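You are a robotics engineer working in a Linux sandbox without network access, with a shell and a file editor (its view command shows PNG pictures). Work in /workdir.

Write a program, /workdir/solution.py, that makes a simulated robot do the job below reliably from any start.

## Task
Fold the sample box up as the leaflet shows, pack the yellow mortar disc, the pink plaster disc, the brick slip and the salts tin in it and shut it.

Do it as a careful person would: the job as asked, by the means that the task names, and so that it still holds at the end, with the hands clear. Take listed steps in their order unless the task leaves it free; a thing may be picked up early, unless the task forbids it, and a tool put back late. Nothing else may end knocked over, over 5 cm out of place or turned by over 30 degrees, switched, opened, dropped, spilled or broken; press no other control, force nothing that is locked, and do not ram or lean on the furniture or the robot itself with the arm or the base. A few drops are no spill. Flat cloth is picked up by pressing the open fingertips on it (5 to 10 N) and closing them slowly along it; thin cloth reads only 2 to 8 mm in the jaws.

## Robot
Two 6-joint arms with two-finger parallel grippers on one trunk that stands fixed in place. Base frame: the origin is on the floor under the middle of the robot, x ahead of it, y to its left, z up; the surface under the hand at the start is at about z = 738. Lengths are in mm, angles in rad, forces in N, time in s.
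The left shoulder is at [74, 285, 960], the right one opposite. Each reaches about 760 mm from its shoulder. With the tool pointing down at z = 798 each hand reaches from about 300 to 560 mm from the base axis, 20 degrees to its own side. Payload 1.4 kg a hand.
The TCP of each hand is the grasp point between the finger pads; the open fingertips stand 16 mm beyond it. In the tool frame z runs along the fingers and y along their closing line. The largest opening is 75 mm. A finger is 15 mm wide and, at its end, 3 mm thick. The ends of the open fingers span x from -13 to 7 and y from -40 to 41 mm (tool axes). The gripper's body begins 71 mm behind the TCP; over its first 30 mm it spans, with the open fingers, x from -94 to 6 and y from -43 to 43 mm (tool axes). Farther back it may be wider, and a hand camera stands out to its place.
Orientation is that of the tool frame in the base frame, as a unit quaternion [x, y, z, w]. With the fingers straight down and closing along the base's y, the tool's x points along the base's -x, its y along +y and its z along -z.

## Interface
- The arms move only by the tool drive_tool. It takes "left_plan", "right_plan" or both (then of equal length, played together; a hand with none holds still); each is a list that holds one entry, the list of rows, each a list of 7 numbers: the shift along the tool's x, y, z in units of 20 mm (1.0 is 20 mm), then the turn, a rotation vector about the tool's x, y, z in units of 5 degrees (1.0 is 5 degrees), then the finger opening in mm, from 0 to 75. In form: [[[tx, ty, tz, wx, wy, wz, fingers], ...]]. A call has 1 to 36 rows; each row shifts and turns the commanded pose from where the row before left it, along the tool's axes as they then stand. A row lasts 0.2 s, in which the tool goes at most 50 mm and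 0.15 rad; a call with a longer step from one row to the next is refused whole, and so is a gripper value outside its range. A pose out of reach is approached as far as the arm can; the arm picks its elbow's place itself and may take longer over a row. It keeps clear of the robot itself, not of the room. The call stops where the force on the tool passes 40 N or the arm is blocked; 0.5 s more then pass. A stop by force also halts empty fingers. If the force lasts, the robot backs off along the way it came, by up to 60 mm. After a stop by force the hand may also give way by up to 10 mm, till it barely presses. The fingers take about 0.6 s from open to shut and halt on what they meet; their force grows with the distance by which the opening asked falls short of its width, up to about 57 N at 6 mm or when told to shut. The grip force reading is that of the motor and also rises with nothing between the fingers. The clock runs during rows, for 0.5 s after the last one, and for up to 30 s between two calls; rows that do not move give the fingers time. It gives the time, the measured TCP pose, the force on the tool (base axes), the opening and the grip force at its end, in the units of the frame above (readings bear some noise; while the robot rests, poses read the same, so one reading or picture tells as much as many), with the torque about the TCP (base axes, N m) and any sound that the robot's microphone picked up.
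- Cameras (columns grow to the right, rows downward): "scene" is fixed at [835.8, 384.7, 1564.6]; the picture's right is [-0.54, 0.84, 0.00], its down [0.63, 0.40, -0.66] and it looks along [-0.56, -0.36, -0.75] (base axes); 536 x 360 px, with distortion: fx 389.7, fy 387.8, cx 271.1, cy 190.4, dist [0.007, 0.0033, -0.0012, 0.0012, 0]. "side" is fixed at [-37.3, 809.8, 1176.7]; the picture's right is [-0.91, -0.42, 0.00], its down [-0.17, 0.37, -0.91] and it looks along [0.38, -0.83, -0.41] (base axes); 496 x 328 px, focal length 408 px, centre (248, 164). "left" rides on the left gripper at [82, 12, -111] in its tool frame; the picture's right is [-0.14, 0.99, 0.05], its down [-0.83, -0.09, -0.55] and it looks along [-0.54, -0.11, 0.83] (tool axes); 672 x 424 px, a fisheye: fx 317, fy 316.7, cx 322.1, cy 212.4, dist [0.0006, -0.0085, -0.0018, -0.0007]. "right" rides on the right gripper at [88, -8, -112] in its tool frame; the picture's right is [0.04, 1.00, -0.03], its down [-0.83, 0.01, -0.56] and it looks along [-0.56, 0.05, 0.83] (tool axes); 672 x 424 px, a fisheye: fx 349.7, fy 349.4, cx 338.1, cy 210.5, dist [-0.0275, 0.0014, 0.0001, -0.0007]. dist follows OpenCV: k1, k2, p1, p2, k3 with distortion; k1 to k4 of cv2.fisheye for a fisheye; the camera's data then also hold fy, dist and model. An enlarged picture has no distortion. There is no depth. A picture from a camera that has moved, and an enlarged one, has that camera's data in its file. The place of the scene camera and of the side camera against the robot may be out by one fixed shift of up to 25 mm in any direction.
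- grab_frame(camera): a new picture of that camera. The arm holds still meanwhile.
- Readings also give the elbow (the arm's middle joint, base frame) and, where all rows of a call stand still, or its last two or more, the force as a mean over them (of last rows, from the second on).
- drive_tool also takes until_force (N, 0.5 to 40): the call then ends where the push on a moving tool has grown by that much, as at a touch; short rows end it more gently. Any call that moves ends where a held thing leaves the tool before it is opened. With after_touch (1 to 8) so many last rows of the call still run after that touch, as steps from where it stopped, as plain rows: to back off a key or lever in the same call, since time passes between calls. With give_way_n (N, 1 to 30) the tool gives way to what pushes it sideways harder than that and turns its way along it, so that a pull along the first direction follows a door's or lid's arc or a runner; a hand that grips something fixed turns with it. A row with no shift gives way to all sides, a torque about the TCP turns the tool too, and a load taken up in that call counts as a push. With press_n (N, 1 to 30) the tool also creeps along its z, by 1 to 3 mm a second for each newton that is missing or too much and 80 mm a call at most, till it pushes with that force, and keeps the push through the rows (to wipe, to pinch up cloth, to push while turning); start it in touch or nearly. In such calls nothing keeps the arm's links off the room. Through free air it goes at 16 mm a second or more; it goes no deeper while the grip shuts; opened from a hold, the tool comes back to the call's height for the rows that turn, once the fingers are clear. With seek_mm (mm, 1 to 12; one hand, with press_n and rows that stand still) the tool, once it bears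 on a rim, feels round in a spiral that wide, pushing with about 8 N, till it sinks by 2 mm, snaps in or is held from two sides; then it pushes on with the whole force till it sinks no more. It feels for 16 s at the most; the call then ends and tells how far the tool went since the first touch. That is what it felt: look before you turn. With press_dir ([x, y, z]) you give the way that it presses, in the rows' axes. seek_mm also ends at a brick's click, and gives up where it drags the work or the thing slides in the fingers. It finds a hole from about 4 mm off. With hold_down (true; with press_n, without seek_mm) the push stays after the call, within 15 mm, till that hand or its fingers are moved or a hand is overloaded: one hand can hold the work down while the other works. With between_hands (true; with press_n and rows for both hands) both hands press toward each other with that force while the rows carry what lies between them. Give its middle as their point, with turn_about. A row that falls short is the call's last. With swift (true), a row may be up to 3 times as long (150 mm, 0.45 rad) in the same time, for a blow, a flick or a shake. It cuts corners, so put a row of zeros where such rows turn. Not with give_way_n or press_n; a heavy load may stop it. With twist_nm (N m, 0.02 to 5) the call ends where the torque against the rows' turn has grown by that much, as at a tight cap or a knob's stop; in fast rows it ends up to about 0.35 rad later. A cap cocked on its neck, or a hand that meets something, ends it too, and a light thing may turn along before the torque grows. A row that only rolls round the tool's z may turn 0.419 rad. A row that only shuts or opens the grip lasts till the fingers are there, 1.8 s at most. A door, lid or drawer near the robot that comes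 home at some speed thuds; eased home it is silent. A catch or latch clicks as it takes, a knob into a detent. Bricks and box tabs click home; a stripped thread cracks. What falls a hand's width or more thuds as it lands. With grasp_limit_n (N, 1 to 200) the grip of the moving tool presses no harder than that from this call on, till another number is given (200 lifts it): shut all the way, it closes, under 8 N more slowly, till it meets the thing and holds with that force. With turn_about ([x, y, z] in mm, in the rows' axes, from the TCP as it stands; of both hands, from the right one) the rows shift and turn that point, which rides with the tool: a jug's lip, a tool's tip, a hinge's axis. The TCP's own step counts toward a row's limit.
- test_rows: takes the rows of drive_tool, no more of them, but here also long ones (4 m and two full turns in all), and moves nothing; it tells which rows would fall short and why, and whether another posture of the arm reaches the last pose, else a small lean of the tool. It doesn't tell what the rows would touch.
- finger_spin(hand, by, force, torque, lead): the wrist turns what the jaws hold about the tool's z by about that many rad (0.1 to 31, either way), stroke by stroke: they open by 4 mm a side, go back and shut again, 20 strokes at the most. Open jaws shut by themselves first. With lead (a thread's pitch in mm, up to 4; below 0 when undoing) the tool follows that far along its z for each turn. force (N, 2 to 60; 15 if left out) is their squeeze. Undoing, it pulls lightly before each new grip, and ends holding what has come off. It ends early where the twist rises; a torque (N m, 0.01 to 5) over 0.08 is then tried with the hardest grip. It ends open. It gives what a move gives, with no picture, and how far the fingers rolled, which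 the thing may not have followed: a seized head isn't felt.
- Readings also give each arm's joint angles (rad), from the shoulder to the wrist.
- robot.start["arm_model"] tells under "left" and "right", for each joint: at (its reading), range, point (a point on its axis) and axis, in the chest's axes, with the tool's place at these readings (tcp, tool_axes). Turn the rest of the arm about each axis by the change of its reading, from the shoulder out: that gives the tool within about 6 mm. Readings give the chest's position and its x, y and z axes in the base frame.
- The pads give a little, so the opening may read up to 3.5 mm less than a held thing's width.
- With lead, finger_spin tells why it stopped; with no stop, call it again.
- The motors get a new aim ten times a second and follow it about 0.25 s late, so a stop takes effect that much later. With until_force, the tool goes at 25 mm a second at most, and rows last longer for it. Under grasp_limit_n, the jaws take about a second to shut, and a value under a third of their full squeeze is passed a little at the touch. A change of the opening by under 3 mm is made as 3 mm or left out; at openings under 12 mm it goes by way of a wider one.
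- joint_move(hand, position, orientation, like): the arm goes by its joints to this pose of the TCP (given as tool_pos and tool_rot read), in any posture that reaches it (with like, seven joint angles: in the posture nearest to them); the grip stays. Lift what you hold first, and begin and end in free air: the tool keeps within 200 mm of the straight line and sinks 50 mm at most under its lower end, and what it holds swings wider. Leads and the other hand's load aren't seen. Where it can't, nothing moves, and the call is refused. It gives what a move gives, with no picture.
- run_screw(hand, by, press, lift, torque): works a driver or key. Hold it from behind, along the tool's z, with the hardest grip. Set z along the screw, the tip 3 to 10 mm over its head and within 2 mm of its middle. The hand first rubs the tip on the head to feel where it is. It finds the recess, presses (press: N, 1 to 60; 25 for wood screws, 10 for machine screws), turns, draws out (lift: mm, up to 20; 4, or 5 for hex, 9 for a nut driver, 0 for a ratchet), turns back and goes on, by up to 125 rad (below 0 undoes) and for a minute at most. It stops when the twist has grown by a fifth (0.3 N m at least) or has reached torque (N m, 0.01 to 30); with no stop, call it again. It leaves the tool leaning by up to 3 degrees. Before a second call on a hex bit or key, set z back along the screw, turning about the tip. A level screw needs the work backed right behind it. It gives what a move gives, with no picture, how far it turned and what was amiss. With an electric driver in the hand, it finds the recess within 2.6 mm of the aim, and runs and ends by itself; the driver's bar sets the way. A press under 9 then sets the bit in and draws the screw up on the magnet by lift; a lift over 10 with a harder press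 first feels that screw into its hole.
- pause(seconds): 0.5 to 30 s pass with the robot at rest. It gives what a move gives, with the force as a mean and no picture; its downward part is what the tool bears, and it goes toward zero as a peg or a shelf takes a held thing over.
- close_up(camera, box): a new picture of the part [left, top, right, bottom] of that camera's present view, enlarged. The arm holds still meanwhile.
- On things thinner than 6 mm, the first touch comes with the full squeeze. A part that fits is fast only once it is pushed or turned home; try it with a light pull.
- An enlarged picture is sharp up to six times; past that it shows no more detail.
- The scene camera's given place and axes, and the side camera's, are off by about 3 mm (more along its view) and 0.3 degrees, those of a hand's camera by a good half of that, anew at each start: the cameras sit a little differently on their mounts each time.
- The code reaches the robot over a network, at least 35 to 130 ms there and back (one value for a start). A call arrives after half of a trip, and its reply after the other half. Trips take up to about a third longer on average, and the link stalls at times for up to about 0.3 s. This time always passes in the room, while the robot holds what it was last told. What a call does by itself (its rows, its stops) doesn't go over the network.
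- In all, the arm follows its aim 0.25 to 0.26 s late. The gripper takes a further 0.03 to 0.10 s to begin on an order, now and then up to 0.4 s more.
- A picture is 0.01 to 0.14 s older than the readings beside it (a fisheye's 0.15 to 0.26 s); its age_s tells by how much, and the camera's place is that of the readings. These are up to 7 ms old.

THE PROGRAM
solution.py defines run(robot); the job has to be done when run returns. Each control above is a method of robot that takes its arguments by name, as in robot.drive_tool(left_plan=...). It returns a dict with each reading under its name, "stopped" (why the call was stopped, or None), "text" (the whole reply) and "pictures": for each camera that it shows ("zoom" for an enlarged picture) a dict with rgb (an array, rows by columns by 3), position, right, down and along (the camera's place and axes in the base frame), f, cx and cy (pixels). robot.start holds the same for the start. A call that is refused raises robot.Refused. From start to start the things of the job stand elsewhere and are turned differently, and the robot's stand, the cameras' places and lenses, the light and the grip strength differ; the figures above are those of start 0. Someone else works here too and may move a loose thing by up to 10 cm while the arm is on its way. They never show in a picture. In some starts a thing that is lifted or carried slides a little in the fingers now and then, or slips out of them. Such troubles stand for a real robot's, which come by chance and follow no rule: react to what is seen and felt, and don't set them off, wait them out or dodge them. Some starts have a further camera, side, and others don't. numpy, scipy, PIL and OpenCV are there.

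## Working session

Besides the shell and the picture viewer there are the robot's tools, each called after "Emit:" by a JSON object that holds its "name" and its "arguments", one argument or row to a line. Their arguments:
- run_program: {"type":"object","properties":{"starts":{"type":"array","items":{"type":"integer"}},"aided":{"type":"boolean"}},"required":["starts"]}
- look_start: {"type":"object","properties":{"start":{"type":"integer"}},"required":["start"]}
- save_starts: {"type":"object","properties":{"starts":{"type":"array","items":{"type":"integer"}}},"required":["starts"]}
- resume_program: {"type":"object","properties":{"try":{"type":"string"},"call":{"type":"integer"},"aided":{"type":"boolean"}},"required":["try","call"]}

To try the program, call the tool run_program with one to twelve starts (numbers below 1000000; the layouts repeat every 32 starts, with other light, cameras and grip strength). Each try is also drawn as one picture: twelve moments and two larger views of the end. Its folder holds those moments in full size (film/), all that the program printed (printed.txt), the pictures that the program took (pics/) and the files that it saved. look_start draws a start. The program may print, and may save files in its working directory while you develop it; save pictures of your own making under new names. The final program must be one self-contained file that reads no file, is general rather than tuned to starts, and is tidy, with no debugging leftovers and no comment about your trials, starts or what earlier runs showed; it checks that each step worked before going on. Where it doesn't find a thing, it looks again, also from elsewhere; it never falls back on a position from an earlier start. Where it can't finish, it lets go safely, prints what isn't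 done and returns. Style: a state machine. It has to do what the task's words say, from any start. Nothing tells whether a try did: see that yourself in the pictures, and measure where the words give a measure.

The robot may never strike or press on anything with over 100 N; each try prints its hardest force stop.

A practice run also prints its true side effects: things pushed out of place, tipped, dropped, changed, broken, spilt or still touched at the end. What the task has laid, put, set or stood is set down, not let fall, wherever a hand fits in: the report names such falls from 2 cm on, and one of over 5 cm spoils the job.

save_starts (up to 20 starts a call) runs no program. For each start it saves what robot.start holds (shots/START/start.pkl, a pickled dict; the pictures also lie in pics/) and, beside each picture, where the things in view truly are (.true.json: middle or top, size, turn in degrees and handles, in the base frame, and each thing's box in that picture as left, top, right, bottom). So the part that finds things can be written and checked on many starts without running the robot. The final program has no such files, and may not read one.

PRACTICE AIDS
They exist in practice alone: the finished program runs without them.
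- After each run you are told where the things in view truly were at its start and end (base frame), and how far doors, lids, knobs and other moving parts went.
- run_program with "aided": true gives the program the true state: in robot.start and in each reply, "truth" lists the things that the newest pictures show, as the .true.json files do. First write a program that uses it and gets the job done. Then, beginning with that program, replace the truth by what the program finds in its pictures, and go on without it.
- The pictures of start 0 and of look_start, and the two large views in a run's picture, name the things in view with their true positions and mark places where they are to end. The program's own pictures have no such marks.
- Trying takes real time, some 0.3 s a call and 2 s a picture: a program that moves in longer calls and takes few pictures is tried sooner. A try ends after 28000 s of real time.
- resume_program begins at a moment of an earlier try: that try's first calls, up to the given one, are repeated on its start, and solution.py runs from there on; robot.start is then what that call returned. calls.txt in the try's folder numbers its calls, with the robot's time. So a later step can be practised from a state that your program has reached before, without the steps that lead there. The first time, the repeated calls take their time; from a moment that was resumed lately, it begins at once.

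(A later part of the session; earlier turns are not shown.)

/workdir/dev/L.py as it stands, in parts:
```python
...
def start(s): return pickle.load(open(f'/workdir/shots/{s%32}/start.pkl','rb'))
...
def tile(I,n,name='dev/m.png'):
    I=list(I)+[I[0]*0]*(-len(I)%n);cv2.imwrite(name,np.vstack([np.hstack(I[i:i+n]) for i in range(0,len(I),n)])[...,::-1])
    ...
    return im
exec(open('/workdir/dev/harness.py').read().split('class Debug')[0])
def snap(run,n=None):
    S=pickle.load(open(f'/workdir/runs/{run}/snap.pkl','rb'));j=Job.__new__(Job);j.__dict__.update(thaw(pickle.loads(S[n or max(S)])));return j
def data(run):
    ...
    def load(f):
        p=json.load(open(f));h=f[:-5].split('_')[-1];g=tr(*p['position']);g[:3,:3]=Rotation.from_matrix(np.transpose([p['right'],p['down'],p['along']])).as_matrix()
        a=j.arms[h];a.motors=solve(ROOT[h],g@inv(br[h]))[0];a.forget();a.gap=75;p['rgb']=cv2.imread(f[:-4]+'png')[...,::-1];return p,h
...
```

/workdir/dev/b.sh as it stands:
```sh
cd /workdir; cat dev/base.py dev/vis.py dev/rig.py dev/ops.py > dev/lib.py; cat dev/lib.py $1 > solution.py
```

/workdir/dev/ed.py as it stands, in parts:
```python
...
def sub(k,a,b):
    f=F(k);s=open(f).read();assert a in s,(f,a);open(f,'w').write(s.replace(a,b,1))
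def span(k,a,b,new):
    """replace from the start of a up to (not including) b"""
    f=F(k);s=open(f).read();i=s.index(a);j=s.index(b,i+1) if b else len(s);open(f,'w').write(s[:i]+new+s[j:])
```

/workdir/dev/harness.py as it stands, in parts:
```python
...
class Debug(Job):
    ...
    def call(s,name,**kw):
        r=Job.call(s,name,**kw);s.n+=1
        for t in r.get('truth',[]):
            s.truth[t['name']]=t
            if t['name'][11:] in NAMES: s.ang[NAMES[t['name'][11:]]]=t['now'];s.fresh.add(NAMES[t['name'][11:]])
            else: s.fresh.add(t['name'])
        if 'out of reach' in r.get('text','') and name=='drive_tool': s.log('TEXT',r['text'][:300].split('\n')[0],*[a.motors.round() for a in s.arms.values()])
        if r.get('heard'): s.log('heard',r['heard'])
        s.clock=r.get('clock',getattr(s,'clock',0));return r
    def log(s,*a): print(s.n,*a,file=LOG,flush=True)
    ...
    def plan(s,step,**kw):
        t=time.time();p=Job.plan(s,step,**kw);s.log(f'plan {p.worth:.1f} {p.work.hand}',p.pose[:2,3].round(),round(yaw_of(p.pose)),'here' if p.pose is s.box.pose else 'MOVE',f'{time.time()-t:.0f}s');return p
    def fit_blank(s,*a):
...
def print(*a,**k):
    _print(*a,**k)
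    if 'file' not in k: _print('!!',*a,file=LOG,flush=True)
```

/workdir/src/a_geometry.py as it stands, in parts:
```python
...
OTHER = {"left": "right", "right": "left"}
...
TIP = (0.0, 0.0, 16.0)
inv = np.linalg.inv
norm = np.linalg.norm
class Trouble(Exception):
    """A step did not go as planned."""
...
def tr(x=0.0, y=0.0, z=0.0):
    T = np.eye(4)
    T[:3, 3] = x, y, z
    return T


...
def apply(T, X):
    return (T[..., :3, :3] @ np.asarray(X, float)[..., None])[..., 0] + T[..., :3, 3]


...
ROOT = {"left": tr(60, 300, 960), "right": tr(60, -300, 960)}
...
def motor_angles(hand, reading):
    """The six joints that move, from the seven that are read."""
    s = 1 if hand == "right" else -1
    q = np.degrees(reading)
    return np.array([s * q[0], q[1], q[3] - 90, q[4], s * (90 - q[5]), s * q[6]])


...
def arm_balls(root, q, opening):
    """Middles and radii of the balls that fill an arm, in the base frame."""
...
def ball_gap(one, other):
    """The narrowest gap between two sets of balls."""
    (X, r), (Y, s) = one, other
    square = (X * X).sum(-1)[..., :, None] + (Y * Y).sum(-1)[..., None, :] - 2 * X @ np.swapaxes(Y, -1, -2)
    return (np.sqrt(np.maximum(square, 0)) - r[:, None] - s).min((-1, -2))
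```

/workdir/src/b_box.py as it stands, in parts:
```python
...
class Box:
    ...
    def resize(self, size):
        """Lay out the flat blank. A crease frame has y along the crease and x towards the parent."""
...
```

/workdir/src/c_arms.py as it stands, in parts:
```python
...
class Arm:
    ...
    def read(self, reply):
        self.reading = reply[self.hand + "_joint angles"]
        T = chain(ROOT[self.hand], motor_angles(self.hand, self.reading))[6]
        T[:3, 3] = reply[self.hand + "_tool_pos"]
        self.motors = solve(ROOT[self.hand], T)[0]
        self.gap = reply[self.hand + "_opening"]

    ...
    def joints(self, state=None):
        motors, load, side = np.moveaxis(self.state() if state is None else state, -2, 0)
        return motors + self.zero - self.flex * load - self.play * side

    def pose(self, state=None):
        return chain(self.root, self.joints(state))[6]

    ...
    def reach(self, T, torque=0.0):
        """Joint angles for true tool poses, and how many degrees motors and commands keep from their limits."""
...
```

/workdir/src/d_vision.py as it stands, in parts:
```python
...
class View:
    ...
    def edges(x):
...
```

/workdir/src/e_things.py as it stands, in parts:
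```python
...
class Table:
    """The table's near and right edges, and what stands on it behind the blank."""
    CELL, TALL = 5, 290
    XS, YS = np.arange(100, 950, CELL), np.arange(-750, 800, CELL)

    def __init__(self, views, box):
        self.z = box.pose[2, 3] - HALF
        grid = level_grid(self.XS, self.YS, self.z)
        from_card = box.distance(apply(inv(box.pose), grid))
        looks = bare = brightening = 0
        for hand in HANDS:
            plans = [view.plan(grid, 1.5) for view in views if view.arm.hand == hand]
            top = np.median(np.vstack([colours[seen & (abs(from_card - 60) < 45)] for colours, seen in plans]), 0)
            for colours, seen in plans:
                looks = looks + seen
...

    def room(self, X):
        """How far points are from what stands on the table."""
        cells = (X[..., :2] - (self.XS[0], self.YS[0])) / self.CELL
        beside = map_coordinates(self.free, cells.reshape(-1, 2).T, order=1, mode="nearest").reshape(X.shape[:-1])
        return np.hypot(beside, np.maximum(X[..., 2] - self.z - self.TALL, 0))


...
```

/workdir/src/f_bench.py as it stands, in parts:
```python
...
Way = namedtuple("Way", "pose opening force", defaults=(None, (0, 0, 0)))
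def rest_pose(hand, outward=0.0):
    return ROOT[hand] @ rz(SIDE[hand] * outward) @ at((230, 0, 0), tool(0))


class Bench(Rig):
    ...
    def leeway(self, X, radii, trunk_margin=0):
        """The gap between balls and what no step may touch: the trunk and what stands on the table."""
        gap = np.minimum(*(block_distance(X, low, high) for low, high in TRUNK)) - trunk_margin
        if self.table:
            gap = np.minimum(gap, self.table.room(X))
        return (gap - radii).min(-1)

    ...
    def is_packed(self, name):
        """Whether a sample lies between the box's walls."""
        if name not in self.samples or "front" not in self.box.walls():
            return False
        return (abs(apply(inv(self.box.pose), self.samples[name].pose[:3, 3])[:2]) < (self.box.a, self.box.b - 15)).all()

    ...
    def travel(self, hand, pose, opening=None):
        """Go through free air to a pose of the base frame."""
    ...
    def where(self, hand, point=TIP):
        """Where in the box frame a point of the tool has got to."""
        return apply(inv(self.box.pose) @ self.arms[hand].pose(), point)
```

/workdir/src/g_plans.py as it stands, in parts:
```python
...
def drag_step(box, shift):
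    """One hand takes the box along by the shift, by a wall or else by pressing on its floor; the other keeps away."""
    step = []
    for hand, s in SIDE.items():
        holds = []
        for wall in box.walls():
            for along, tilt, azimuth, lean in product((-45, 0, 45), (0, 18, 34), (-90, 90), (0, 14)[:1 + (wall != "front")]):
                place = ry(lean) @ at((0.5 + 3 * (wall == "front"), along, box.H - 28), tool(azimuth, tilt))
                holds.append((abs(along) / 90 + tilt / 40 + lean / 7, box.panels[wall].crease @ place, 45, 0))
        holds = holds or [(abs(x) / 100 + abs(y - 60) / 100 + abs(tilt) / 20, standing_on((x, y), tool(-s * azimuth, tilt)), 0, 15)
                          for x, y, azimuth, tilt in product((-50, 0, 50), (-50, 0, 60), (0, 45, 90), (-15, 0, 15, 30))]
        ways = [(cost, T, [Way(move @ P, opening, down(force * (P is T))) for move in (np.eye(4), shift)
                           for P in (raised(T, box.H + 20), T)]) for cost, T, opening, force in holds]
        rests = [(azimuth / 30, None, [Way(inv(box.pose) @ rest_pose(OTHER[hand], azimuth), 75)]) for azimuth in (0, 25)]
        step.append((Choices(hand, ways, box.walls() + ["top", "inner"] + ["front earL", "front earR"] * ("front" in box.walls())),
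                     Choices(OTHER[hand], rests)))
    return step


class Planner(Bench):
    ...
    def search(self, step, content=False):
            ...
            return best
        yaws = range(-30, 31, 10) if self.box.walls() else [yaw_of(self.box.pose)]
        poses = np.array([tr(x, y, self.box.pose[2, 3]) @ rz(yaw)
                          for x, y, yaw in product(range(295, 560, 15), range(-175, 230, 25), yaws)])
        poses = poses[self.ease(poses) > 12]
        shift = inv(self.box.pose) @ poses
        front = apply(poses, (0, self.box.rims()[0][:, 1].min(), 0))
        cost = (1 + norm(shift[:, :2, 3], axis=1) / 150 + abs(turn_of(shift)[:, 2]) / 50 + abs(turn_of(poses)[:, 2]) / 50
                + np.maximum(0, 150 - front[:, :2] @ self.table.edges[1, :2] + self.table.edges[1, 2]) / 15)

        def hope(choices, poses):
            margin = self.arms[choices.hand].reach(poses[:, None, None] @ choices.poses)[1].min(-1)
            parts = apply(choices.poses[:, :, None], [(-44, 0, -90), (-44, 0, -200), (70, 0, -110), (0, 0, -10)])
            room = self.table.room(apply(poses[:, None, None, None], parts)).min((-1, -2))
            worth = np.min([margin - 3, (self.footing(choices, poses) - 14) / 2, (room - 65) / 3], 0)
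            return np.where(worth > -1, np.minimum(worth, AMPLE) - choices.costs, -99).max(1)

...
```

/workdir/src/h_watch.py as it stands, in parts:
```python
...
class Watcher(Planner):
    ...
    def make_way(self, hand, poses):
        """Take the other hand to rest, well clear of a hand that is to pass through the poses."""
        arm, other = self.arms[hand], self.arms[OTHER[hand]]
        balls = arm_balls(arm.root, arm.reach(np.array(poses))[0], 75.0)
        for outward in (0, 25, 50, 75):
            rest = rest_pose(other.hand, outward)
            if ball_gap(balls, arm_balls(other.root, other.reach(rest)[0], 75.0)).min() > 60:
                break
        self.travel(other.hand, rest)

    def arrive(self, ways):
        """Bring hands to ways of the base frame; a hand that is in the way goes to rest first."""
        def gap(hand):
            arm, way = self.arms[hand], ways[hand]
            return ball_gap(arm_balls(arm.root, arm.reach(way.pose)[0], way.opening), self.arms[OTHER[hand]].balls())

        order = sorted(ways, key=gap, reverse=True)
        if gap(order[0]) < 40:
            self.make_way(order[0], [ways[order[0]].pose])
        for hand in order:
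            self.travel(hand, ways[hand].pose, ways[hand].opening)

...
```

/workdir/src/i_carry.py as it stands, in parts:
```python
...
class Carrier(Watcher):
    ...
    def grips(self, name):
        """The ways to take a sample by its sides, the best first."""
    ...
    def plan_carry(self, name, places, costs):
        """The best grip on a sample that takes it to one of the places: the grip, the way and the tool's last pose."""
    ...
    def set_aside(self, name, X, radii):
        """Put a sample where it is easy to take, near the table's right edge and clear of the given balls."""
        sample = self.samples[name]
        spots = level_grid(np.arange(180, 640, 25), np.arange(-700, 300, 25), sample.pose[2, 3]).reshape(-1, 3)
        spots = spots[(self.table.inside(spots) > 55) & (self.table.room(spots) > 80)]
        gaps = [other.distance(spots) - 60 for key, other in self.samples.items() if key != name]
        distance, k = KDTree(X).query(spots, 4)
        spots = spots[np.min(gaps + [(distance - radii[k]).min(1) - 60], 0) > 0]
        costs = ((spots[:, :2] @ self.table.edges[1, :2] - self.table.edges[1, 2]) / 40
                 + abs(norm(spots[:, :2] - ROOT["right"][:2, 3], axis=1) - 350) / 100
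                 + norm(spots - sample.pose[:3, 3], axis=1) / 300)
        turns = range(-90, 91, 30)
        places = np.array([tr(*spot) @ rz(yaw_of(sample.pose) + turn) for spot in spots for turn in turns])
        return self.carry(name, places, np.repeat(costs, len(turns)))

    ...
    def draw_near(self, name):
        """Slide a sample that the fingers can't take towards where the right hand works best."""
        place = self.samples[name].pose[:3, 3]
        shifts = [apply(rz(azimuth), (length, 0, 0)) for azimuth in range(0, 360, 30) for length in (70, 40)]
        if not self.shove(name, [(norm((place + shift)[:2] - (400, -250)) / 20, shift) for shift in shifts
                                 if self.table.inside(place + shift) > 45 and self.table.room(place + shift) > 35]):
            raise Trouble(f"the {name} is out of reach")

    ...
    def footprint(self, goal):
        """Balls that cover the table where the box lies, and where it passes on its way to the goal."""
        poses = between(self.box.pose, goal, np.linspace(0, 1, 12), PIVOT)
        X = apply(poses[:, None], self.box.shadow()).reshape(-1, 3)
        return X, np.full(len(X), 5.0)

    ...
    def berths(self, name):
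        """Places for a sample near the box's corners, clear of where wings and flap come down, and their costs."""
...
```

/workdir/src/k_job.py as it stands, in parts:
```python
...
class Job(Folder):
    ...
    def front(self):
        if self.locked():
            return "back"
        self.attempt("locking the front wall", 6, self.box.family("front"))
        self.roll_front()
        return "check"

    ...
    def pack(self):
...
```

View /workdir/dev/m.png

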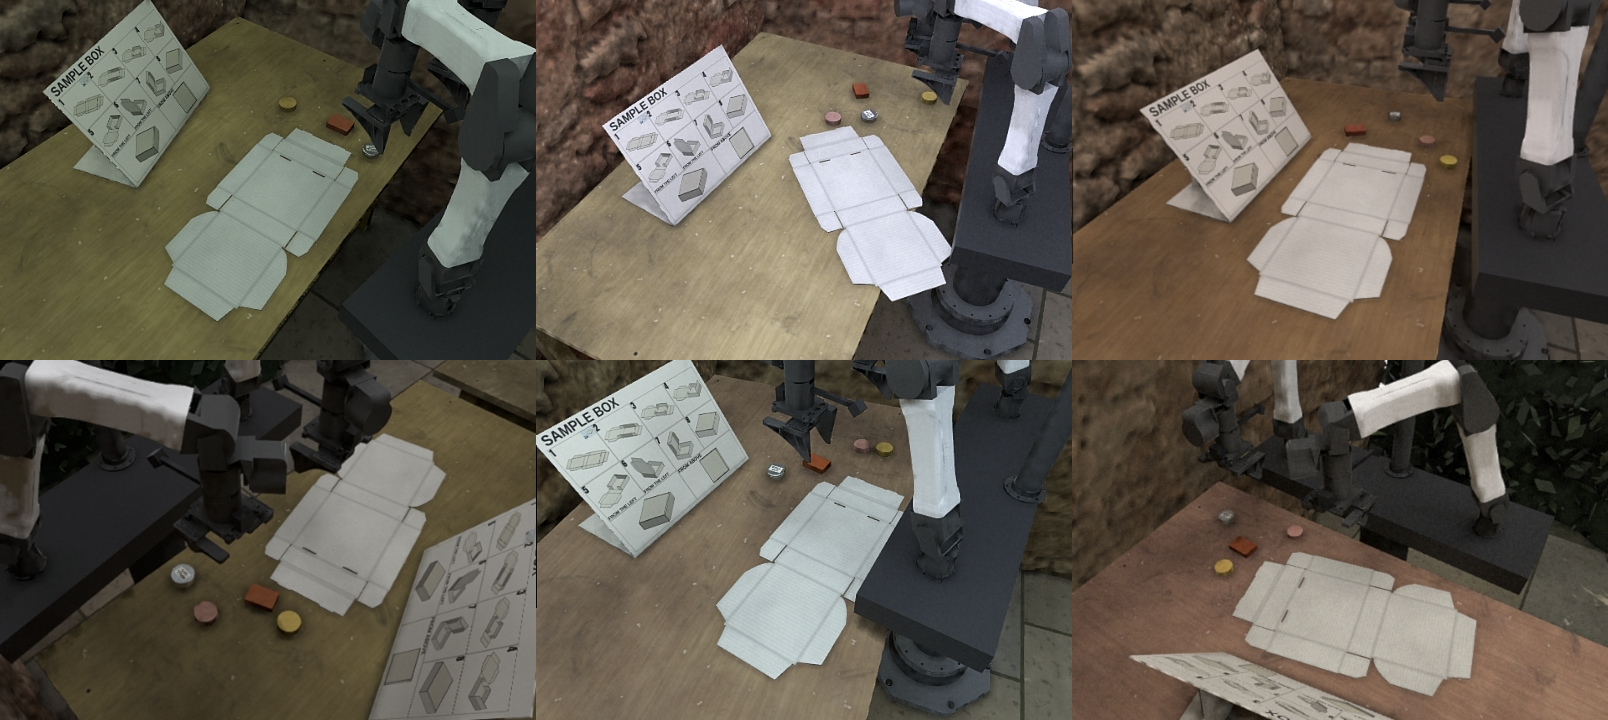

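```bash
cd /workdir; head -c 700 runs/085_start23/calls.txt; echo; sed -n 129,134p runs/085_start23/calls.txt | cut -c1-400; ls runs/085_start23 runs/088_start103; ls -t /tmp/*.py | head -12; cat dev/ed.py; cat b.sh mk.sh
```

```text
1 2.0 s drive_tool
2 4.7 s drive_tool
3 5.9 s drive_tool
4 7.1 s drive_tool
5 8.1 s pause
6 8.2 s grab_frame
7 8.2 s grab_frame
8 10.2 s drive_tool
9 12.3 s drive_tool
10 13.3 s pause
11 13.4 s grab_frame
12 13.4 s grab_frame
13 17.6 s drive_tool
14 21.8 s drive_tool
15 22.8 s pause
16 22.9 s grab_frame
17 22.9 s grab_frame
18 30.7 s drive_tool
19 38.5 s drive_tool
20 39.5 s pause
21 39.5 s grab_frame
22 39.6 s grab_frame
23 43.8 s drive_tool
24 47.9 s drive_tool
25 49.0 s pause
26 49.0 s grab_frame
27 49.1 s grab_frame
28 55.0 s drive_tool
29 57.8 s drive_tool
30 58.8 s pause
31 58.9 s grab_frame
32 65.0 s drive_tool
33 66.1 s pause
34 66.1 s grab_frame
35 70.3 s drive_tool
36 71.4 s pause

129 282.6 s drive_tool
130 290.4 s drive_tool
131 293.2 s drive_tool
132 294.4 s drive_tool
133 295.9 s drive_tool
134 297.3 s drive_tool
runs/085_start23:
calls.txt
data.pkl
film
film.png
log.txt
pics
printed.txt
snap.pkl
solution.py

runs/088_start103:
calls.txt
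film
film.png
pics
printed.txt
solution.py
/tmp/w0.py
/tmp/e2.py
/tmp/e1.py
/tmp/b1.py
/tmp/ends.py
/tmp/g2.py
/tmp/g1.py
/tmp/w2.py
/tmp/w1.py
/tmp/p21.py
/tmp/p11.py
/tmp/e.py
import glob
def F(k): return glob.glob(f'/workdir/src/{k}_*.py')[0] if len(k)==1 else k
def sub(k,a,b):
    f=F(k);s=open(f).read();assert a in s,(f,a);open(f,'w').write(s.replace(a,b,1))
def span(k,a,b,new):
    """replace from the start of a up to (not including) b"""
    f=F(k);s=open(f).read();i=s.index(a);j=s.index(b,i+1) if b else len(s);open(f,'w').write(s[:i]+new+s[j:])
#!/bin/bash
# usage: b.sh "python settings"
cd /workdir; cat src/*.py dev/harness.py > solution.py
echo "RESUME=None;FIX='';UNTIL=();WATCH=();CAMS=();CHEAT=False;LIMIT=5000;MAXREC=3;$1" >> solution.py
#!/bin/bash
cd /workdir; cat src/*.py | python3 -c "import sys;sys.stdout.write(sys.stdin.read().rstrip()+'\n')" > solution.py
```

```bash
cd /workdir; cat > /tmp/w3.py <<'E'
exec(open('/workdir/dev/L.py').read())
E=pickle.load(open('/tmp/edges.pkl','rb'))
for d in sorted(glob.glob('runs/%s_start*'%sys.argv[1])):
    k=int(d.split('start')[1])%32
    if k not in E: print(d,'no edges');continue
    e=E[k][1][1];row=[]
    for f in sorted(glob.glob(d+'/pics/*_right.json'),key=lambda f:int(os.path.basename(f).split('_')[0])):
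        p=json.load(open(f));x=np.array(p['position'][:2])@e[:2]-e[2]
        if x<-15: row.append(f"{os.path.basename(f).split('_')[0]}:{-x:.0f}@z{p['position'][2]:.0f}")
    print(d,k,*row)
E
python3 /tmp/w3.py 088; python3 /tmp/w3.py 086; python3 /tmp/w3.py 085; cat runs/088_start103/printed.txt runs/088_start116/printed.txt
```

```text
runs/088_start100 no edges
runs/088_start101 5
runs/088_start102 no edges
runs/088_start103 7
runs/088_start104 8
runs/088_start108 12
runs/088_start111 15 000:34@z1060 603:23@z915 607:23@z915
runs/088_start114 18 641:33@z920 645:33@z922
runs/088_start116 20
runs/088_start124 28
runs/086_start32 0 590:25@z911 594:27@z912
runs/086_start33 1 572:25@z913
runs/086_start34 2 578:22@z912 582:24@z912
runs/086_start35 3 713:30@z900 717:33@z899
runs/086_start41 9
runs/086_start46 14
runs/086_start49 17
runs/086_start52 20 500:40@z896 507:52@z892
runs/086_start61 29
runs/086_start77 13
runs/085_start21 21
runs/085_start23 23
runs/085_start24 24
runs/085_start27 27
runs/085_start31 31 562:20@z903 566:24@z905
runs/085_start37 5
runs/085_start42 10 733:35@z868
runs/085_start43 11
runs/085_start45 13
runs/085_start48 16 617:46@z900
While folding the sides: stopped in row 14 (right hand): the arm was blocked; the commanded pose is now the measured one
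While folding the sides: the finger lost the panel
While folding the sides: stopped in row 10 (left hand): the force on the tool passed its limit at 40 N (the readings are from after the stop); the commanded pose is now the measured one
While packing the samples: stopped in row 4 (right hand): the arm was blocked; the commanded pose is now the measured one
While packing the samples: stopped in row 7 (right hand): the held thing left the tool; the commanded pose is now the measured one
While packing the samples: stopped in row 4 (right hand): the arm was blocked; the commanded pose is now the measured one
```

```bash
cd /workdir; cat > /tmp/e3.py <<'E'
exec(open('/workdir/dev/ed.py').read())
T='/workdir/src/e_things.py'
sub(T,'''    """The table's near and right edges, and what stands on it behind the blank."""
    CELL, TALL = 5, 290
''','''    """The table's near and right edges, and what stands on it behind the blank.

    A wall may stand beside it, so the arms reach only a little beyond its right edge.
    """
    CELL, TALL, OVERREACH = 5, 290, 65
''')
sub(T,'''    def room(self, X):
        """How far points are from what stands on the table."""
''','''    def from_right(self, X):
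        """How far points lie within the table's right edge."""
        return X[..., :2] @ self.edges[1, :2] - self.edges[1, 2]

    def room(self, X):
        """How far points are from what stands on the table or beside it."""
''')
sub(T,'''        return np.hypot(beside, np.maximum(X[..., 2] - self.z - self.TALL, 0))
''','''        above = np.maximum(X[..., 2] - self.z - self.TALL, 0)
        return np.minimum(np.hypot(beside, above), self.from_right(X) + self.OVERREACH)
''')
sub('f','''the trunk and what stands on the table."""''','''the trunk, and what stands on the table or beside it."""''')
sub('g','''150 - front[:, :2] @ self.table.edges[1, :2] + self.table.edges[1, 2]) / 15)''','''150 - self.table.from_right(front)) / 15)''')
sub('g','''        rests = [(azimuth / 30, None, [Way(inv(box.pose) @ rest_pose(OTHER[hand], azimuth), 75)]) for azimuth in (0, 25)]
''','''        rests = [(abs(outward) / 30, None, [Way(inv(box.pose) @ rest_pose(OTHER[hand], outward), 75)])
                 for outward in (0, 25, -10)]
''')
sub('i','''        costs = ((spots[:, :2] @ self.table.edges[1, :2] - self.table.edges[1, 2]) / 40
                 + abs(norm(spots[:, :2] - ROOT["right"][:2, 3], axis=1) - 350) / 100
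''','''        costs = (self.table.from_right(spots) / 40 + abs(norm(spots[:, :2] - ROOT["right"][:2, 3], axis=1) - 350) / 100
''')
span('h','''        for outward in (0, 25, 50, 75):''','''    def arrive(''','''        rests = rest_pose(other.hand, np.array([0, 10, 25, 50, 75]))
        X, radii = arm_balls(other.root, other.reach(rests)[0], 75.0)
        gaps = np.minimum([ball_gap(balls, (middles, radii)).min() for middles in X], 60)
        self.travel(other.hand, rests[np.where(self.leeway(X, radii) > 12, gaps, -np.inf).argmax()])

''')
sub('/workdir/dev/harness.py','''        if r.get('heard')''','''        if 'leant' in r.get('text',''): print('LEANT',s.n,[l for l in r['text'].replace('. ','\\n').split('\\n') if 'leant' in l][0][:200])
        if s.table is not None and name=='drive_tool':
            a=s.arms['right'];X,R=arm_balls(a.root,a.joints(),a.opening);o=(R-s.table.from_right(X)).max()
            if o>getattr(s,'over',45)+2: s.over=o;s.log('OVER %.0f'%o)
        if r.get('heard')''')
E
python3 /tmp/e3.py; sed -n 1,60p src/a_geometry.py; grep -rn "leant" --include=*.txt runs/*/ | head -5 | cut -c1-400; ls runs | tail -15
```

```text
"""Fold the sample box, pack the four samples in it and shut it.

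Lengths are in mm, angles in degrees, forces in N; poses are 4x4 matrices.
The box frame lies in the middle of the box's floor, y towards the lid, z up.
"""
from collections import Counter, namedtuple
from contextlib import contextmanager, suppress
from itertools import product

import cv2
import numpy as np
from scipy.ndimage import map_coordinates
from scipy.sparse.csgraph import dijkstra
from scipy.spatial import KDTree
from scipy.spatial.transform import Rotation

HANDS = ("left", "right")
OTHER = {"left": "right", "right": "left"}
SIDE = {"left": 1, "right": -1}
TIP = (0.0, 0.0, 16.0)
inv = np.linalg.inv
norm = np.linalg.norm


class Trouble(Exception):
    """A step did not go as planned."""


# --------------------------------------------------------------------------
# Geometry
# --------------------------------------------------------------------------

def _turn(deg, i, j):
    a = np.radians(deg)
    T = np.zeros(np.shape(a) + (4, 4)) + np.eye(4)
    T[..., i, i] = T[..., j, j] = np.cos(a)
    T[..., j, i] = np.sin(a)
    T[..., i, j] = -np.sin(a)
    return T


def rx(deg):
    return _turn(deg, 1, 2)


def ry(deg):
    return _turn(deg, 2, 0)


def rz(deg):
    return _turn(deg, 0, 1)


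def tr(x=0.0, y=0.0, z=0.0):
    T = np.eye(4)
    T[:3, 3] = x, y, z
    return T


def rigid(v):
runs/025_start0/printed.txt:38:{'the right wrist leant on something, up to 7 N': ''}
runs/025_start0/printed.txt:40:{'the right wrist leant on something, up to 7 N': ''}
runs/025_start0/printed.txt:42:{'right hand out of reach, approached as far as the arm can': 'row 9 (row 9: the arm would meet the other arm; short by 10.0 mm and 0.0 rad)', 'the right wrist leant on something, up to 8 N': ''}
runs/028_start0/printed.txt:15:{'the left forearm leant on something, up to 7 N': ''}
runs/039_start0/printed.txt:16:{'the right forearm leant on something, up to 5 N': ''}
086_start52
086_start61
086_start77
087_start52
088_start100
088_start101
088_start102
088_start103
088_start104
088_start108
088_start111
088_start114
088_start116
088_start124
089_start23
```

```bash
cd /workdir; cat > /tmp/w4.py <<'E'
exec(open('/workdir/dev/L.py').read())
E=pickle.load(open('/tmp/edges.pkl','rb'))
for k in sorted(E)[int(sys.argv[1])::2]:
    run=E[k][0];S=pickle.load(open(f'runs/{run}/snap.pkl','rb'))
    ns=[n for n in sorted(S) if pickle.loads(S[n])['state']=='pack']
    if not ns: print(k,run,'no pack');continue
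    j=snap(run,ns[0]);j.setbacks=0;out=[];t=time.time()
    def carry(name,places,costs):
        p=len(places) and j.plan_carry(name,places,costs)
        if not p: return False
        g,way,goal=p;s=j.samples[name];j.samples[name]=s._replace(pose=goal@inv(g.pose)@s.pose)
        out.append(f"{name[:3]}{j.table.from_right(s.pose[:3,3]):.0f}{g.hand[0]}{g.worth:.1f}"+('' if j.is_packed(name) else 'ASIDE'));return True
    def near(name): out.append('SHOVE '+name);raise Trouble()
    j.carry=carry;j.draw_near=near;j.shove=lambda *a:False
    try:
        for i in range(12):
            if j.pack()=='shut': out.append('ok');break
    except Exception as e: out.append(repr(e))
    print(k,run,*out,f'{time.time()-t:.0f}s',flush=True)
E
python3 /tmp/w4.py 0 > /tmp/o0 2>&1 & python3 /tmp/w4.py 1 > /tmp/o1 2>&1; wait; cat /tmp/o0 /tmp/o1
```

```text
0 086_start32 bri62r5.0 yel70r5.0 pin62r5.0 sal157r5.0 ok 3s
2 086_start34 bri72r5.0 yel74r5.0 pin345r3.5 sal136r5.0 ok 2s
5 085_start37 bri294r4.5 yel134r5.0 pin373r5.0 sal66r5.0 ok 3s
8 072_start8 bri70r4.5 yel312r2.0 pin63r4.5 sal159r5.0 ok 2s
10 085_start42 bri56r4.0 pin72r5.0 sal65r3.5 SHOVE yellow mortar disc Trouble() 2s
12 072_start12 bri69r5.0 yel145r5.0 pin245r3.5 sal62r5.0 ok 2s
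14 086_start46 bri72r3.5 yel72r5.0 pin172r5.0 sal111r3.5 ok 3s
16 085_start48 bri60r5.0 yel61r5.0 pin338l3.1 sal288r3.5 ok 2s
18 077_start18 bri274r4.0 yel67r5.0 pin56r5.0 sal77r5.0 ok 3s
20 087_start52 sal345l-1.6 ok 0s
22 082_start22 bri57r3.0 yel174r5.0 pin57r5.0 sal73r3.5 ok 3s
24 085_start24 bri59r5.0 yel81r5.0 pin174r5.0 sal297r3.5 ok 2s
26 082_start26 bri151r5.0 yel59r5.0 pin67r5.0 sal72r5.0 ok 3s
28 072_start28 bri159r3.5 yel77r5.0 pin56r5.0 sal67r3.5 ok 2s
30 082_start30 bri243r5.0 yel59r5.0 pin291r5.0 sal300r5.0 ok 3s
1 086_start33 bri62r5.0 yel125r5.0 pin56r5.0 sal79r5.0 ok 3s
3 086_start35 bri157r3.5 yel65r5.0 pin67r5.0 sal95r5.0 ok 2s
7 072_start7 bri66r5.0 yel53r5.0 pin71r5.0 sal104r5.0 ok 2s
9 086_start41 bri147r4.5 yel68r5.0 pin65r5.0 sal62r5.0 ok 3s
11 085_start43 bri205r5.0 yel67r5.0 pin202r5.0 sal261r3.0 ok 2s
13 086_start77 bri69r5.0 yel67r5.0 pin59r5.0 sal73r5.0 ok 2s
15 077_start15 bri55r5.0 yel70r5.0 pin60r5.0 sal139r5.0 ok 3s
17 086_start49 bri80r5.0 yel296r3.5 pin231r5.0 sal63r5.0 ok 2s
19 082_start19 bri372r3.5 yel286r5.0 pin186r4.5 sal67r5.0 ok 2s
21 085_start21 bri69r5.0 yel122r5.0 pin76r4.5 sal61r5.0 ok 3s
23 085_start23 bri72r5.0 yel74r5.0 pin78r5.0 sal240r5.0 ok 3s
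25 082_start25 bri61r5.0 yel249r5.0 pin233r5.0 sal59r5.0 ok 3s
27 085_start27 bri159r5.0 yel72r5.0 pin189r5.0 sal74r3.5 ok 3s
29 086_start61 bri134r4.5 yel74r5.0 pin65r4.0 sal183r3.5 ok 2s
31 085_start31 bri80r5.0 yel63r5.0 pin69r5.0 sal310r5.0 ok 3s
```

```bash
cd /workdir; cat > /tmp/w5.py <<'E'
exec(open('/workdir/dev/L.py').read())
run='085_start42';S=pickle.load(open(f'runs/{run}/snap.pkl','rb'))
ns=[n for n in sorted(S) if pickle.loads(S[n])['state']=='pack']
j=snap(run,ns[0]);j.setbacks=0;n='yellow mortar disc';s=j.samples[n]
print({k:v.pose[:2,3] for k,v in j.samples.items()},j.box.pose[:2,3],j.table.from_right(s.pose[:3,3]))
print([(round(g.worth,1),g.hand) for g in j.grips(n)][:10])
class Stop(Exception): pass
def stop(h,p): print(h,apply(p[0],TIP),apply(p[-1],TIP));raise Stop
j.make_way=stop
try: j.draw_near(n)
except Stop: pass
j.samples={n:s}
for x in (330,360,400,440,480,520,560,600):
    row=[]
    for d in (25,40,55,70,90,120):
        e=j.table.edges[1];y=(d+e[2]-e[0]*x)/e[1]
        j.samples[n]=s._replace(pose=tr(x,y,s.pose[2,3]))
        j.make_way=lambda *a:(_ for _ in ()).throw(Stop())
        if j.plan_carry(n,*j.berths(n)): row.append('carry');continue
        try: j.set_aside(n,*j.footprint(j.box.pose))
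        except Stop: row.append('aside');continue
        try: j.draw_near(n)
        except Stop: row.append('shove')
        except Trouble: row.append('-')
    print(x,*row,flush=True)
E
python3 /tmp/w5.py; grep -n "transfer+2\|transfer+11\|shove\|===" runs/085_start42/log.txt | cut -c1-110 | head -60
```

```text
{'yellow mortar disc': array([696.4,  51.2]), 'pink plaster disc': array([ 430.5, -228. ]), 'brick slip': array([ 530.2, -226.4]), 'salts tin': array([ 632.1, -197.6])} [474.2 -49.5] 298.4338313145531
[]
left [692.4  44.3 799.4] [657.4 -16.3 799.4]
330 carry carry carry carry carry carry
360 carry carry carry carry carry carry
400 carry carry carry carry carry carry
440 carry carry carry carry carry carry
480 carry carry carry carry carry carry
520 carry carry carry carry carry carry
560 carry carry carry carry carry carry
600 carry carry carry carry carry carry
1:0 === survey t=0 real=0
5:72 === sides t=147 real=112
8:77  transfer+2 r[-109 -383   -1] e[-2  0 -1] o69 
12:81  transfer+11 r[-168 -469   -3] e[-3  0 -2] o51 
17:92  transfer+2 r[  -9 -278    2] e[-2  3 -3] o63 
21:96  transfer+11 r[ -70 -492   -1] e[-5  0 -3] o46 
25:103  transfer+2 r[-133 -230   -1] e[-3  0 -1] o63 
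29:107  transfer+11 r[ -75 -389   -3] e[-2  1 -3] o47 
109:252 === sides t=479 real=458
152:311 === sides t=601 real=588
153:311 === ears t=601 real=588
163:327 === ears t=635 real=623
173:343 === ears t=665 real=656
177:352  transfer+2 r[   3 -243    5] e[-1  2 -1] o66 
181:356  transfer+11 r[ 140 -317    4] e[-4  0 -2] o47 
199:390 === ears t=752 real=735
209:408 === ears t=785 real=772
210:408 === front t=785 real=772
215:414 === recover t=796 real=782
221:427 === front t=812 real=794
265:476 === front t=906 real=904
266:476 === back t=906 real=904
288:508 === back t=978 real=981
289:508 === wings t=978 real=981
325:552 === recover t=1102 real=1152
331:563 === wings t=1116 real=1166
348:587 === wings t=1163 real=1210
383:636 === wings t=1255 real=1299
384:636 === line_up t=1255 real=1299
386:636 === pack t=1255 real=1299
388:641  transfer+2 r[  57 -178    4] e[ 1 -1  0] o63 
392:645  transfer+11 r[37 44  4] e[-6 -3 -4] o46 
397:652 === pack t=1289 real=1324
399:657  transfer+2 r[ -46 -179    2] e[-1 -2  0] o69 
403:661  transfer+11 r[-47  52   2] e[-4 -2 -3] o50 
408:668 === pack t=1324 real=1351
413:685  transfer+2 r[ 154 -148    5] e[-1 -1 -1] o66  box[3. 2. 0.]
417:689  transfer+11 r[ 39 -45   4] e[-3 -2 -5] o47  box[3. 2. 0.]
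422:696 === pack t=1370 real=1388
423:699  shove+21 l[181  32  48] e[-2  0 -1] o0 
425:703 === pack t=1396 real=1405
427:708  transfer+2 l[184  34   3] e[-3  1 -4] o69 
431:712  transfer+11 l[-46 -44   4] e[-5  4 -6] o50 
436:719 === pack t=1435 real=1435
437:719 === shut t=1435 real=1435
466:753 === shut t=1504 real=1538
467:753 === finish t=1504 real=1538
```

```bash
cd /workdir; for r in 116 103 102; do echo $r; grep -B9 joint_move runs/088_start$r/calls.txt | awk '{printf "%s:%s:%s ",$1,$2,substr($4,1,5)} END{print ""}'; done; cat runs/089_start23/solution.py | tail -30; cat runs/088_start102/printed.txt
```

```text
116
318:650.0:drive 319:651.6:drive 320:653.5:drive 321:656.3:drive 322:658.6:drive 323:660.2:drive 324:661.8:drive 325:663.3:drive 326:664.7:drive 327:665.5:joint 328:670.1:drive 329:670.8:joint --:: 484:997.2:pause 485:997.3:grab_ 486:999.2:drive 487:1002.0:drive 488:1004.3:drive 489:1005.6:drive 490:1007.1:drive 491:1008.3:drive 492:1009.9:drive 493:1010.7:joint 494:1013.6:drive 495:1014.4:joint --:: 544:1108.1:drive 545:1110.8:drive 546:1117.6:drive 547:1118.4:drive 548:1119.6:drive 549:1120.8:drive 550:1122.3:drive 551:1123.5:drive 552:1124.2:drive 553:1125.1:joint 554:1128.1:drive 555:1128.9:joint 
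103
90:211.6:drive 91:213.5:drive 92:214.8:drive 93:216.5:drive 94:220.2:drive 95:221.5:drive 96:223.2:drive 97:224.4:drive 98:226.1:drive 99:227.0:joint 100:228.9:drive 101:229.8:joint --:: 236:542.4:drive 237:544.2:drive 238:547.3:drive 239:549.1:drive 240:551.9:drive 241:553.4:drive 242:555.0:drive 243:556.3:drive 244:558.0:drive 245:558.9:joint 246:562.4:drive 247:563.2:joint --:: 600:1334.2:drive 601:1335.3:drive 602:1336.4:pause 603:1336.5:grab_ 604:1337.9:drive 605:1339.2:drive 606:1340.9:drive 607:1342.2:drive 608:1343.9:drive 609:1344.8:joint 610:1348.0:drive 611:1348.8:joint 
102
120:247.7:drive 121:250.8:drive 122:252.6:drive 123:255.2:drive 124:256.1:drive 125:257.5:drive 126:259.1:drive 127:260.4:drive 128:262.0:drive 129:262.9:joint 130:266.4:drive 131:267.2:joint --:: 354:732.8:drive 355:735.4:drive 356:737.7:drive 357:740.5:drive 358:742.9:drive 359:745.2:drive 360:746.8:drive 361:748.3:drive 362:749.7:drive 363:750.6:joint 364:754.8:drive 365:755.7:joint 
def run(robot):
    print(robot.start["text"][:900])
    for c in ("scene", "side", "right"):
        try: robot.grab_frame(camera=c)
        except robot.Refused: pass
While folding the sides: stopped in row 2 (left hand): the force on the tool passed its limit at 40 N (the readings are from after the stop); the commanded pose is now the measured one
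```

```bash
cd /workdir; cat > solution.py <<'E'
def run(robot):
    print(robot.start["text"][:900])
    for c in ("scene", "side", "right"):
        try: robot.grab_frame(camera=c)
        except robot.Refused: pass
E
```

```text
(no output)
```

Emit:
{"name": "resume_program", "arguments": {
  "try": "088_start116",
  "call": 548
}}

```text
start 116: the program ran to its end; ended at 1120 s after 3 calls; force stops 0; side effects: post tin is still touched; picture: runs/090_start116/film.png
truly, at the start (base frame, mm): sample box middle [443.0, 61.0, 740.0], turned 7.0 degrees; yellow mortar disc middle [240.0, -47.0, 747.0], turned 73.0 degrees; sample box inside top [443.0, 62.0, 741.0], turned 7.0 degrees; pink plaster disc middle [504.0, -267.0, 747.0], turned 70.0 degrees; brick slip middle [308.0, -179.0, 747.0], turned 107.0 degrees; salts tin middle [200.0, -149.0, 748.0], turned -157.0 degrees; sample box left side middle [316.0, 45.0, 740.0], turned to 0.0 degrees (shut 90.0, open 0.0); sample box left back ear middle [302.0, 160.0, 740.0], turned to 0.0 degrees (shut 90.0, open 0.0); sample box left front ear middle [330.0, -72.0, 740.0], turned to -0.0 degrees (shut 90.0, open 0.0); sample box inner wall middle [463.0, -109.0, 740.0], turned to 0.0 degrees (shut 90.0, open 0.0); sample box back wall middle [430.0, 175.0, 740.0], turned to -0.0 degrees (shut 90.0, open 0.0); sample box front wall middle [457.0, -54.0, 740.0], turned to -0.0 degrees (shut 90.0, open 0.0); sample box wall top middle [460.0, -82.0, 740.0], turned to -0.0 degrees (shut 90.0, open 0.0); sample box left lid wing middle [299.0, 274.0, 740.0], turned to 0.0 degrees (shut 90.0, open 0.0); sample box lid middle [417.0, 285.0, 740.0], turned to 0.0 degrees (shut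 90.0, open 0.0); sample box right side middle [571.0, 76.0, 740.0], turned to 0.0 degrees (shut 90.0, open 0.0)
truly, at the end (base frame, mm): sample box middle [504.0, -57.0, 740.0], turned 9.0 degrees; yellow mortar disc middle [453.0, -105.0, 750.0], turned 30.0 degrees; sample box inside top [504.0, -56.0, 741.0], turned 9.0 degrees; pink plaster disc middle [548.0, 4.0, 750.0], turned 96.0 degrees; brick slip middle [445.0, -25.0, 750.0], turned 99.0 degrees; salts tin middle [348.0, -438.0, 780.0], turned 145.0 degrees; sample box lid flap middle [452.0, 257.0, 776.0], turned to 60.9 degrees (shut 90.0, open 0.0); sample box left lid wing middle [373.0, 151.0, 770.0], turned to 101.5 degrees (shut 90.0, open 0.0); sample box left front ear middle [446.0, -156.0, 764.0], turned to 89.6 degrees (shut 90.0, open 0.0); sample box lid middle [467.0, 165.0, 751.0], turned to -0.9 degrees (shut 90.0, open 0.0); sample box front wall middle [519.0, -147.0, 764.0], turned to 89.5 degrees (shut 90.0, open 0.0); sample box wall top middle [518.0, -144.0, 789.0], turned to 80.9 degrees (shut 90.0, open 0.0); sample box inner wall middle [517.0, -140.0, 766.0], turned to 98.1 degrees (shut 90.0, open 0.0); sample box right lid wing middle [562.0, 182.0, 770.0], turned to 100.8 degrees (shut 90.0, open 0.0); sample box left back ear middle [415.0, 14.0, 764.0], turned to 95.1 degrees (shut 90.0, open 0.0); sample box left side middle [402.0, -74.0, 764.0], turned to 91.0 degrees (shut 90.0, open 0.0)
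truly, parts that move: sample box left side turns from 90 (shut) to 0 (open) degrees: 0 at the start, 0 to 160.7 on the way, 91 at the end; sample box left back ear turns from 90 (shut) to 0 (open) degrees: 0 at the start, -78.8 to 172 on the way, 95.1 at the end; sample box left front ear turns from 90 (shut) to 0 (open) degrees: -0 at the start, -78.8 to 172 on the way, 89.6 at the end; sample box inner wall turns from 90 (shut) to 0 (open) degrees: 0 at the start, 0 to 112 on the way, 98.1 at the end; sample box back wall turns from 90 (shut) to 0 (open) degrees: -0 at the start, -0.2 to 75.1 on the way, 5.5 at the end; sample box front wall turns from 90 (shut) to 0 (open) degrees: -0 at the start, -0.1 to 90.8 on the way, 89.5 at the end; sample box wall top turns from 90 (shut) to 0 (open) degrees: -0 at the start, -1.2 to 98.7 on the way, 80.9 at the end; sample box left lid wing turns from 90 (shut) to 0 (open) degrees: 0 at the start, 0 to 170 on the way, 101.5 at the end
clock: 1119.6
left_tool_pos: [296.5, 293.5, 974.1]
left_tool_rot: [-0.016, 1.0, -0.023, 0.011]
left_wrist_force: [-0.7, -0.3, -0.8]
left_torque: [0.03, 0.01, -0.01]
left_opening: 74.7
left_grip_force: 0.1
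left_joint angles: [-0.009, 0.012, 0.0, 1.834, 1.274, 1.524, 0.023]
left_elbow: [82.8, 300.0, 1224.2]
right_tool_pos: [351.9, -443.3, 796.4]
right_tool_rot: [0.456, 0.825, 0.171, -0.287]
right_wrist_force: [0.8, 0.4, 0.5]
right_torque: [0.12, 0.13, 0.02]
right_opening: 45.9
right_grip_force: 16.6
right_joint angles: [-0.627, 1.168, 0.0, 1.075, 1.534, 1.312, 0.298]
right_elbow: [273.0, -454.1, 1062.9]
right joints allow a turn about the tool's z of: [1.745, -2.443]
the right forearm leant on something, up to 22 N
chest position: [-0.0, -0.0, 960.0]
chest axes: [[1.0, 0.0, 0.0], [0.0, 1.0, 0.0], [0.0, 0.0, 1.0]]
stops so far: 1
stopped in row 4 (right hand): the arm was blocked; the comma
```

Emit:
{"name": "resume_program", "arguments": {
  "try": "088_start103",
  "call": 604
}}

```text
start 103: the program ran to its end; ended at 1338 s after 3 calls; force stops 1, the hardest at 40 N; side effects: none; picture: runs/091_start103/film.png
truly, at the start (base frame, mm): sample box middle [293.0, 232.0, 750.0], turned -2.0 degrees; yellow mortar disc middle [326.0, -119.0, 758.0], turned -100.0 degrees; sample box inside top [293.0, 234.0, 752.0], turned -2.0 degrees; pink plaster disc middle [389.0, -104.0, 758.0], turned -73.0 degrees; brick slip middle [466.0, 31.0, 758.0], turned -6.0 degrees; salts tin middle [545.0, 118.0, 759.0], turned -173.0 degrees; sample box inner wall middle [288.0, 55.0, 750.0], turned to 0.0 degrees (shut 90.0, open 0.0); sample box wall top middle [289.0, 83.0, 750.0], turned to -0.0 degrees (shut 90.0, open 0.0); sample box front wall middle [290.0, 111.0, 750.0], turned to -0.0 degrees (shut 90.0, open 0.0); sample box left side middle [180.0, 236.0, 750.0], turned to 0.0 degrees (shut 90.0, open 0.0); sample box left front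 ear middle [177.0, 116.0, 750.0], turned to -0.0 degrees (shut 90.0, open 0.0); sample box right side middle [406.0, 229.0, 750.0], turned to 0.0 degrees (shut 90.0, open 0.0); sample box right front ear middle [403.0, 110.0, 750.0], turned to -0.0 degrees (shut 90.0, open 0.0); sample box back wall middle [297.0, 353.0, 750.0], turned to -0.0 degrees (shut 90.0, open 0.0); sample box left back ear middle [184.0, 356.0, 750.0], turned to 0.0 degrees (shut 90.0, open 0.0); sample box right back ear middle [409.0, 349.0, 750.0], turned to 0.0 degrees (shut 90.0, open 0.0)
truly, at the end (base frame, mm): sample box middle [521.0, 26.0, 750.0], turned 11.0 degrees; yellow mortar disc middle [411.0, -299.0, 758.0], turned -129.0 degrees; sample box inside top [520.0, 28.0, 752.0], turned 11.0 degrees; pink plaster disc middle [311.0, -297.0, 758.0], turned -104.0 degrees; brick slip middle [491.0, -16.0, 761.0], turned 103.0 degrees; salts tin middle [583.0, -222.0, 759.0], turned 157.0 degrees; sample box left front ear middle [478.0, -76.0, 776.0], turned to 89.6 degrees (shut 90.0, open 0.0); sample box left lid wing middle [397.0, 246.0, 776.0], turned to 95.0 degrees (shut 90.0, open 0.0); sample box front wall middle [538.0, -68.0, 776.0], turned to 89.5 degrees (shut 90.0, open 0.0); sample box wall top middle [537.0, -65.0, 802.0], turned to 79.8 degrees (shut 90.0, open 0.0); sample box inner wall middle [537.0, -61.0, 777.0], turned to 99.3 degrees (shut 90.0, open 0.0); sample box lid flap middle [459.0, 357.0, 777.0], turned to 60.8 degrees (shut 90.0, open 0.0); sample box lid middle [478.0, 258.0, 756.0], turned to -1.5 degrees (shut 90.0, open 0.0); sample box right front ear middle [597.0, -54.0, 776.0], turned to 89.6 degrees (shut 90.0, open 0.0); sample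 box left side middle [435.0, 10.0, 776.0], turned to 90.6 degrees (shut 90.0, open 0.0); sample box left back ear middle [446.0, 103.0, 775.0], turned to 95.7 degrees (shut 90.0, open 0.0)
truly, parts that move: sample box inner wall turns from 90 (shut) to 0 (open) degrees: 0 at the start, 0 to 111.5 on the way, 99.3 at the end; sample box wall top turns from 90 (shut) to 0 (open) degrees: -0 at the start, -1.2 to 97.8 on the way, 79.8 at the end; sample box front wall turns from 90 (shut) to 0 (open) degrees: -0 at the start, -0.1 to 90.7 on the way, 89.5 at the end; sample box left side turns from 90 (shut) to 0 (open) degrees: 0 at the start, 0 to 159.7 on the way, 90.6 at the end; sample box left front ear turns from 90 (shut) to 0 (open) degrees: -0 at the start, -75.2 to 170.2 on the way, 89.6 at the end; sample box right side turns from 90 (shut) to 0 (open) degrees: 0 at the start, 0 to 160.6 on the way, 90.4 at the end; sample box right front ear turns from 90 (shut) to 0 (open) degrees: -0 at the start, -77.9 to 172 on the way, 89.6 at the end; sample box back wall turns from 90 (shut) to 0 (open) degrees: -0 at the start, -0.3 to 76.8 on the way, 3.2 at the end
clock: 1337.9
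left_tool_pos: [291.4, 302.8, 974.9]
left_tool_rot: [-0.029, 1.0, -0.004, -0.002]
left_wrist_force: [-0.2, 0.5, 0.2]
left_torque: [-0.03, -0.02, 0.01]
left_opening: 75.0
left_grip_force: 0.1
left_joint angles: [-0.024, 0.014, 0.0, 1.833, 1.299, 1.562, 0.035]
left_elbow: [83.9, 300.9, 1223.9]
right_tool_pos: [413.9, -299.0, 809.1]
right_tool_rot: [0.841, 0.482, 0.216, -0.114]
right_wrist_force: [0.2, 0.5, 0.5]
right_torque: [0.04, 0.0, 0.05]
right_opening: 65.7
right_grip_force: 0.0
right_joint angles: [-0.326, 0.443, 0.0, 2.222, 0.349, 1.093, 1.806]
right_elbow: [186.2, -343.1, 1198.1]
right joints allow a turn about the tool's z of: [0.175, -4.014]
the right forearm leant on something, up to 10 N
chest position: [-0.0, 0.0, 960.0]
chest axes: [[1.0, 0.0, 0.0], [0.0, 1.0, 0.0], [0.0, 0.0, 1.0]]
stops so far: 3, the hardest at 40 N
stopped in row 4 (right hand): the arm was
```

```bash
cd /workdir; cat > /tmp/w6.py <<'E'
exec(open('/workdir/dev/L.py').read())
E=pickle.load(open('/tmp/edges.pkl','rb'))
np.set_printoptions(precision=3)
for k,r in ((20,[-0.627, 1.168, 0.0, 1.075, 1.534, 1.312, 0.298]),(7,[-0.326, 0.443, 0.0, 2.222, 0.349, 1.093, 1.806])):
    e=E[k][1][1];X,R=arm_balls(ROOT['right'],motor_angles('right',r),60.)
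    o=R-(X[:,:2]@e[:2]-e[2]);print(k,e,len(o),[(int(i),round(o[i]),X[i].round().tolist()) for i in np.argsort(-o)[:5]])
I=[cv2.resize(cv2.imread(f)[...,::-1],(640,424)) for d in ('090_start116','091_start103') for f in (sorted(glob.glob(f'runs/{d}/pics/*scene.png'))[-1],sorted(glob.glob(f'runs/{d}/film/*.png'))[-1],sorted(glob.glob(f'runs/{d}/film/*.png'))[-2])]
tile(I,3)
E
python3 /tmp/w6.py
```

```text
20 [   0.122    0.993 -465.   ] 63 [(53, 107, [465.0, -594.0, 865.0]), (55, 105, [458.0, -589.0, 958.0]), (54, 93, [447.0, -580.0, 922.0]), (56, 82, [430.0, -568.0, 986.0]), (47, 74, [423.0, -563.0, 898.0])]
7 [  -0.165    0.986 -420.   ] 63 [(53, 100, [410.0, -418.0, 947.0]), (54, 70, [357.0, -400.0, 973.0]), (55, 69, [343.0, -396.0, 1008.0]), (47, 63, [352.0, -399.0, 935.0]), (38, 62, [382.0, -406.0, 849.0])]
```

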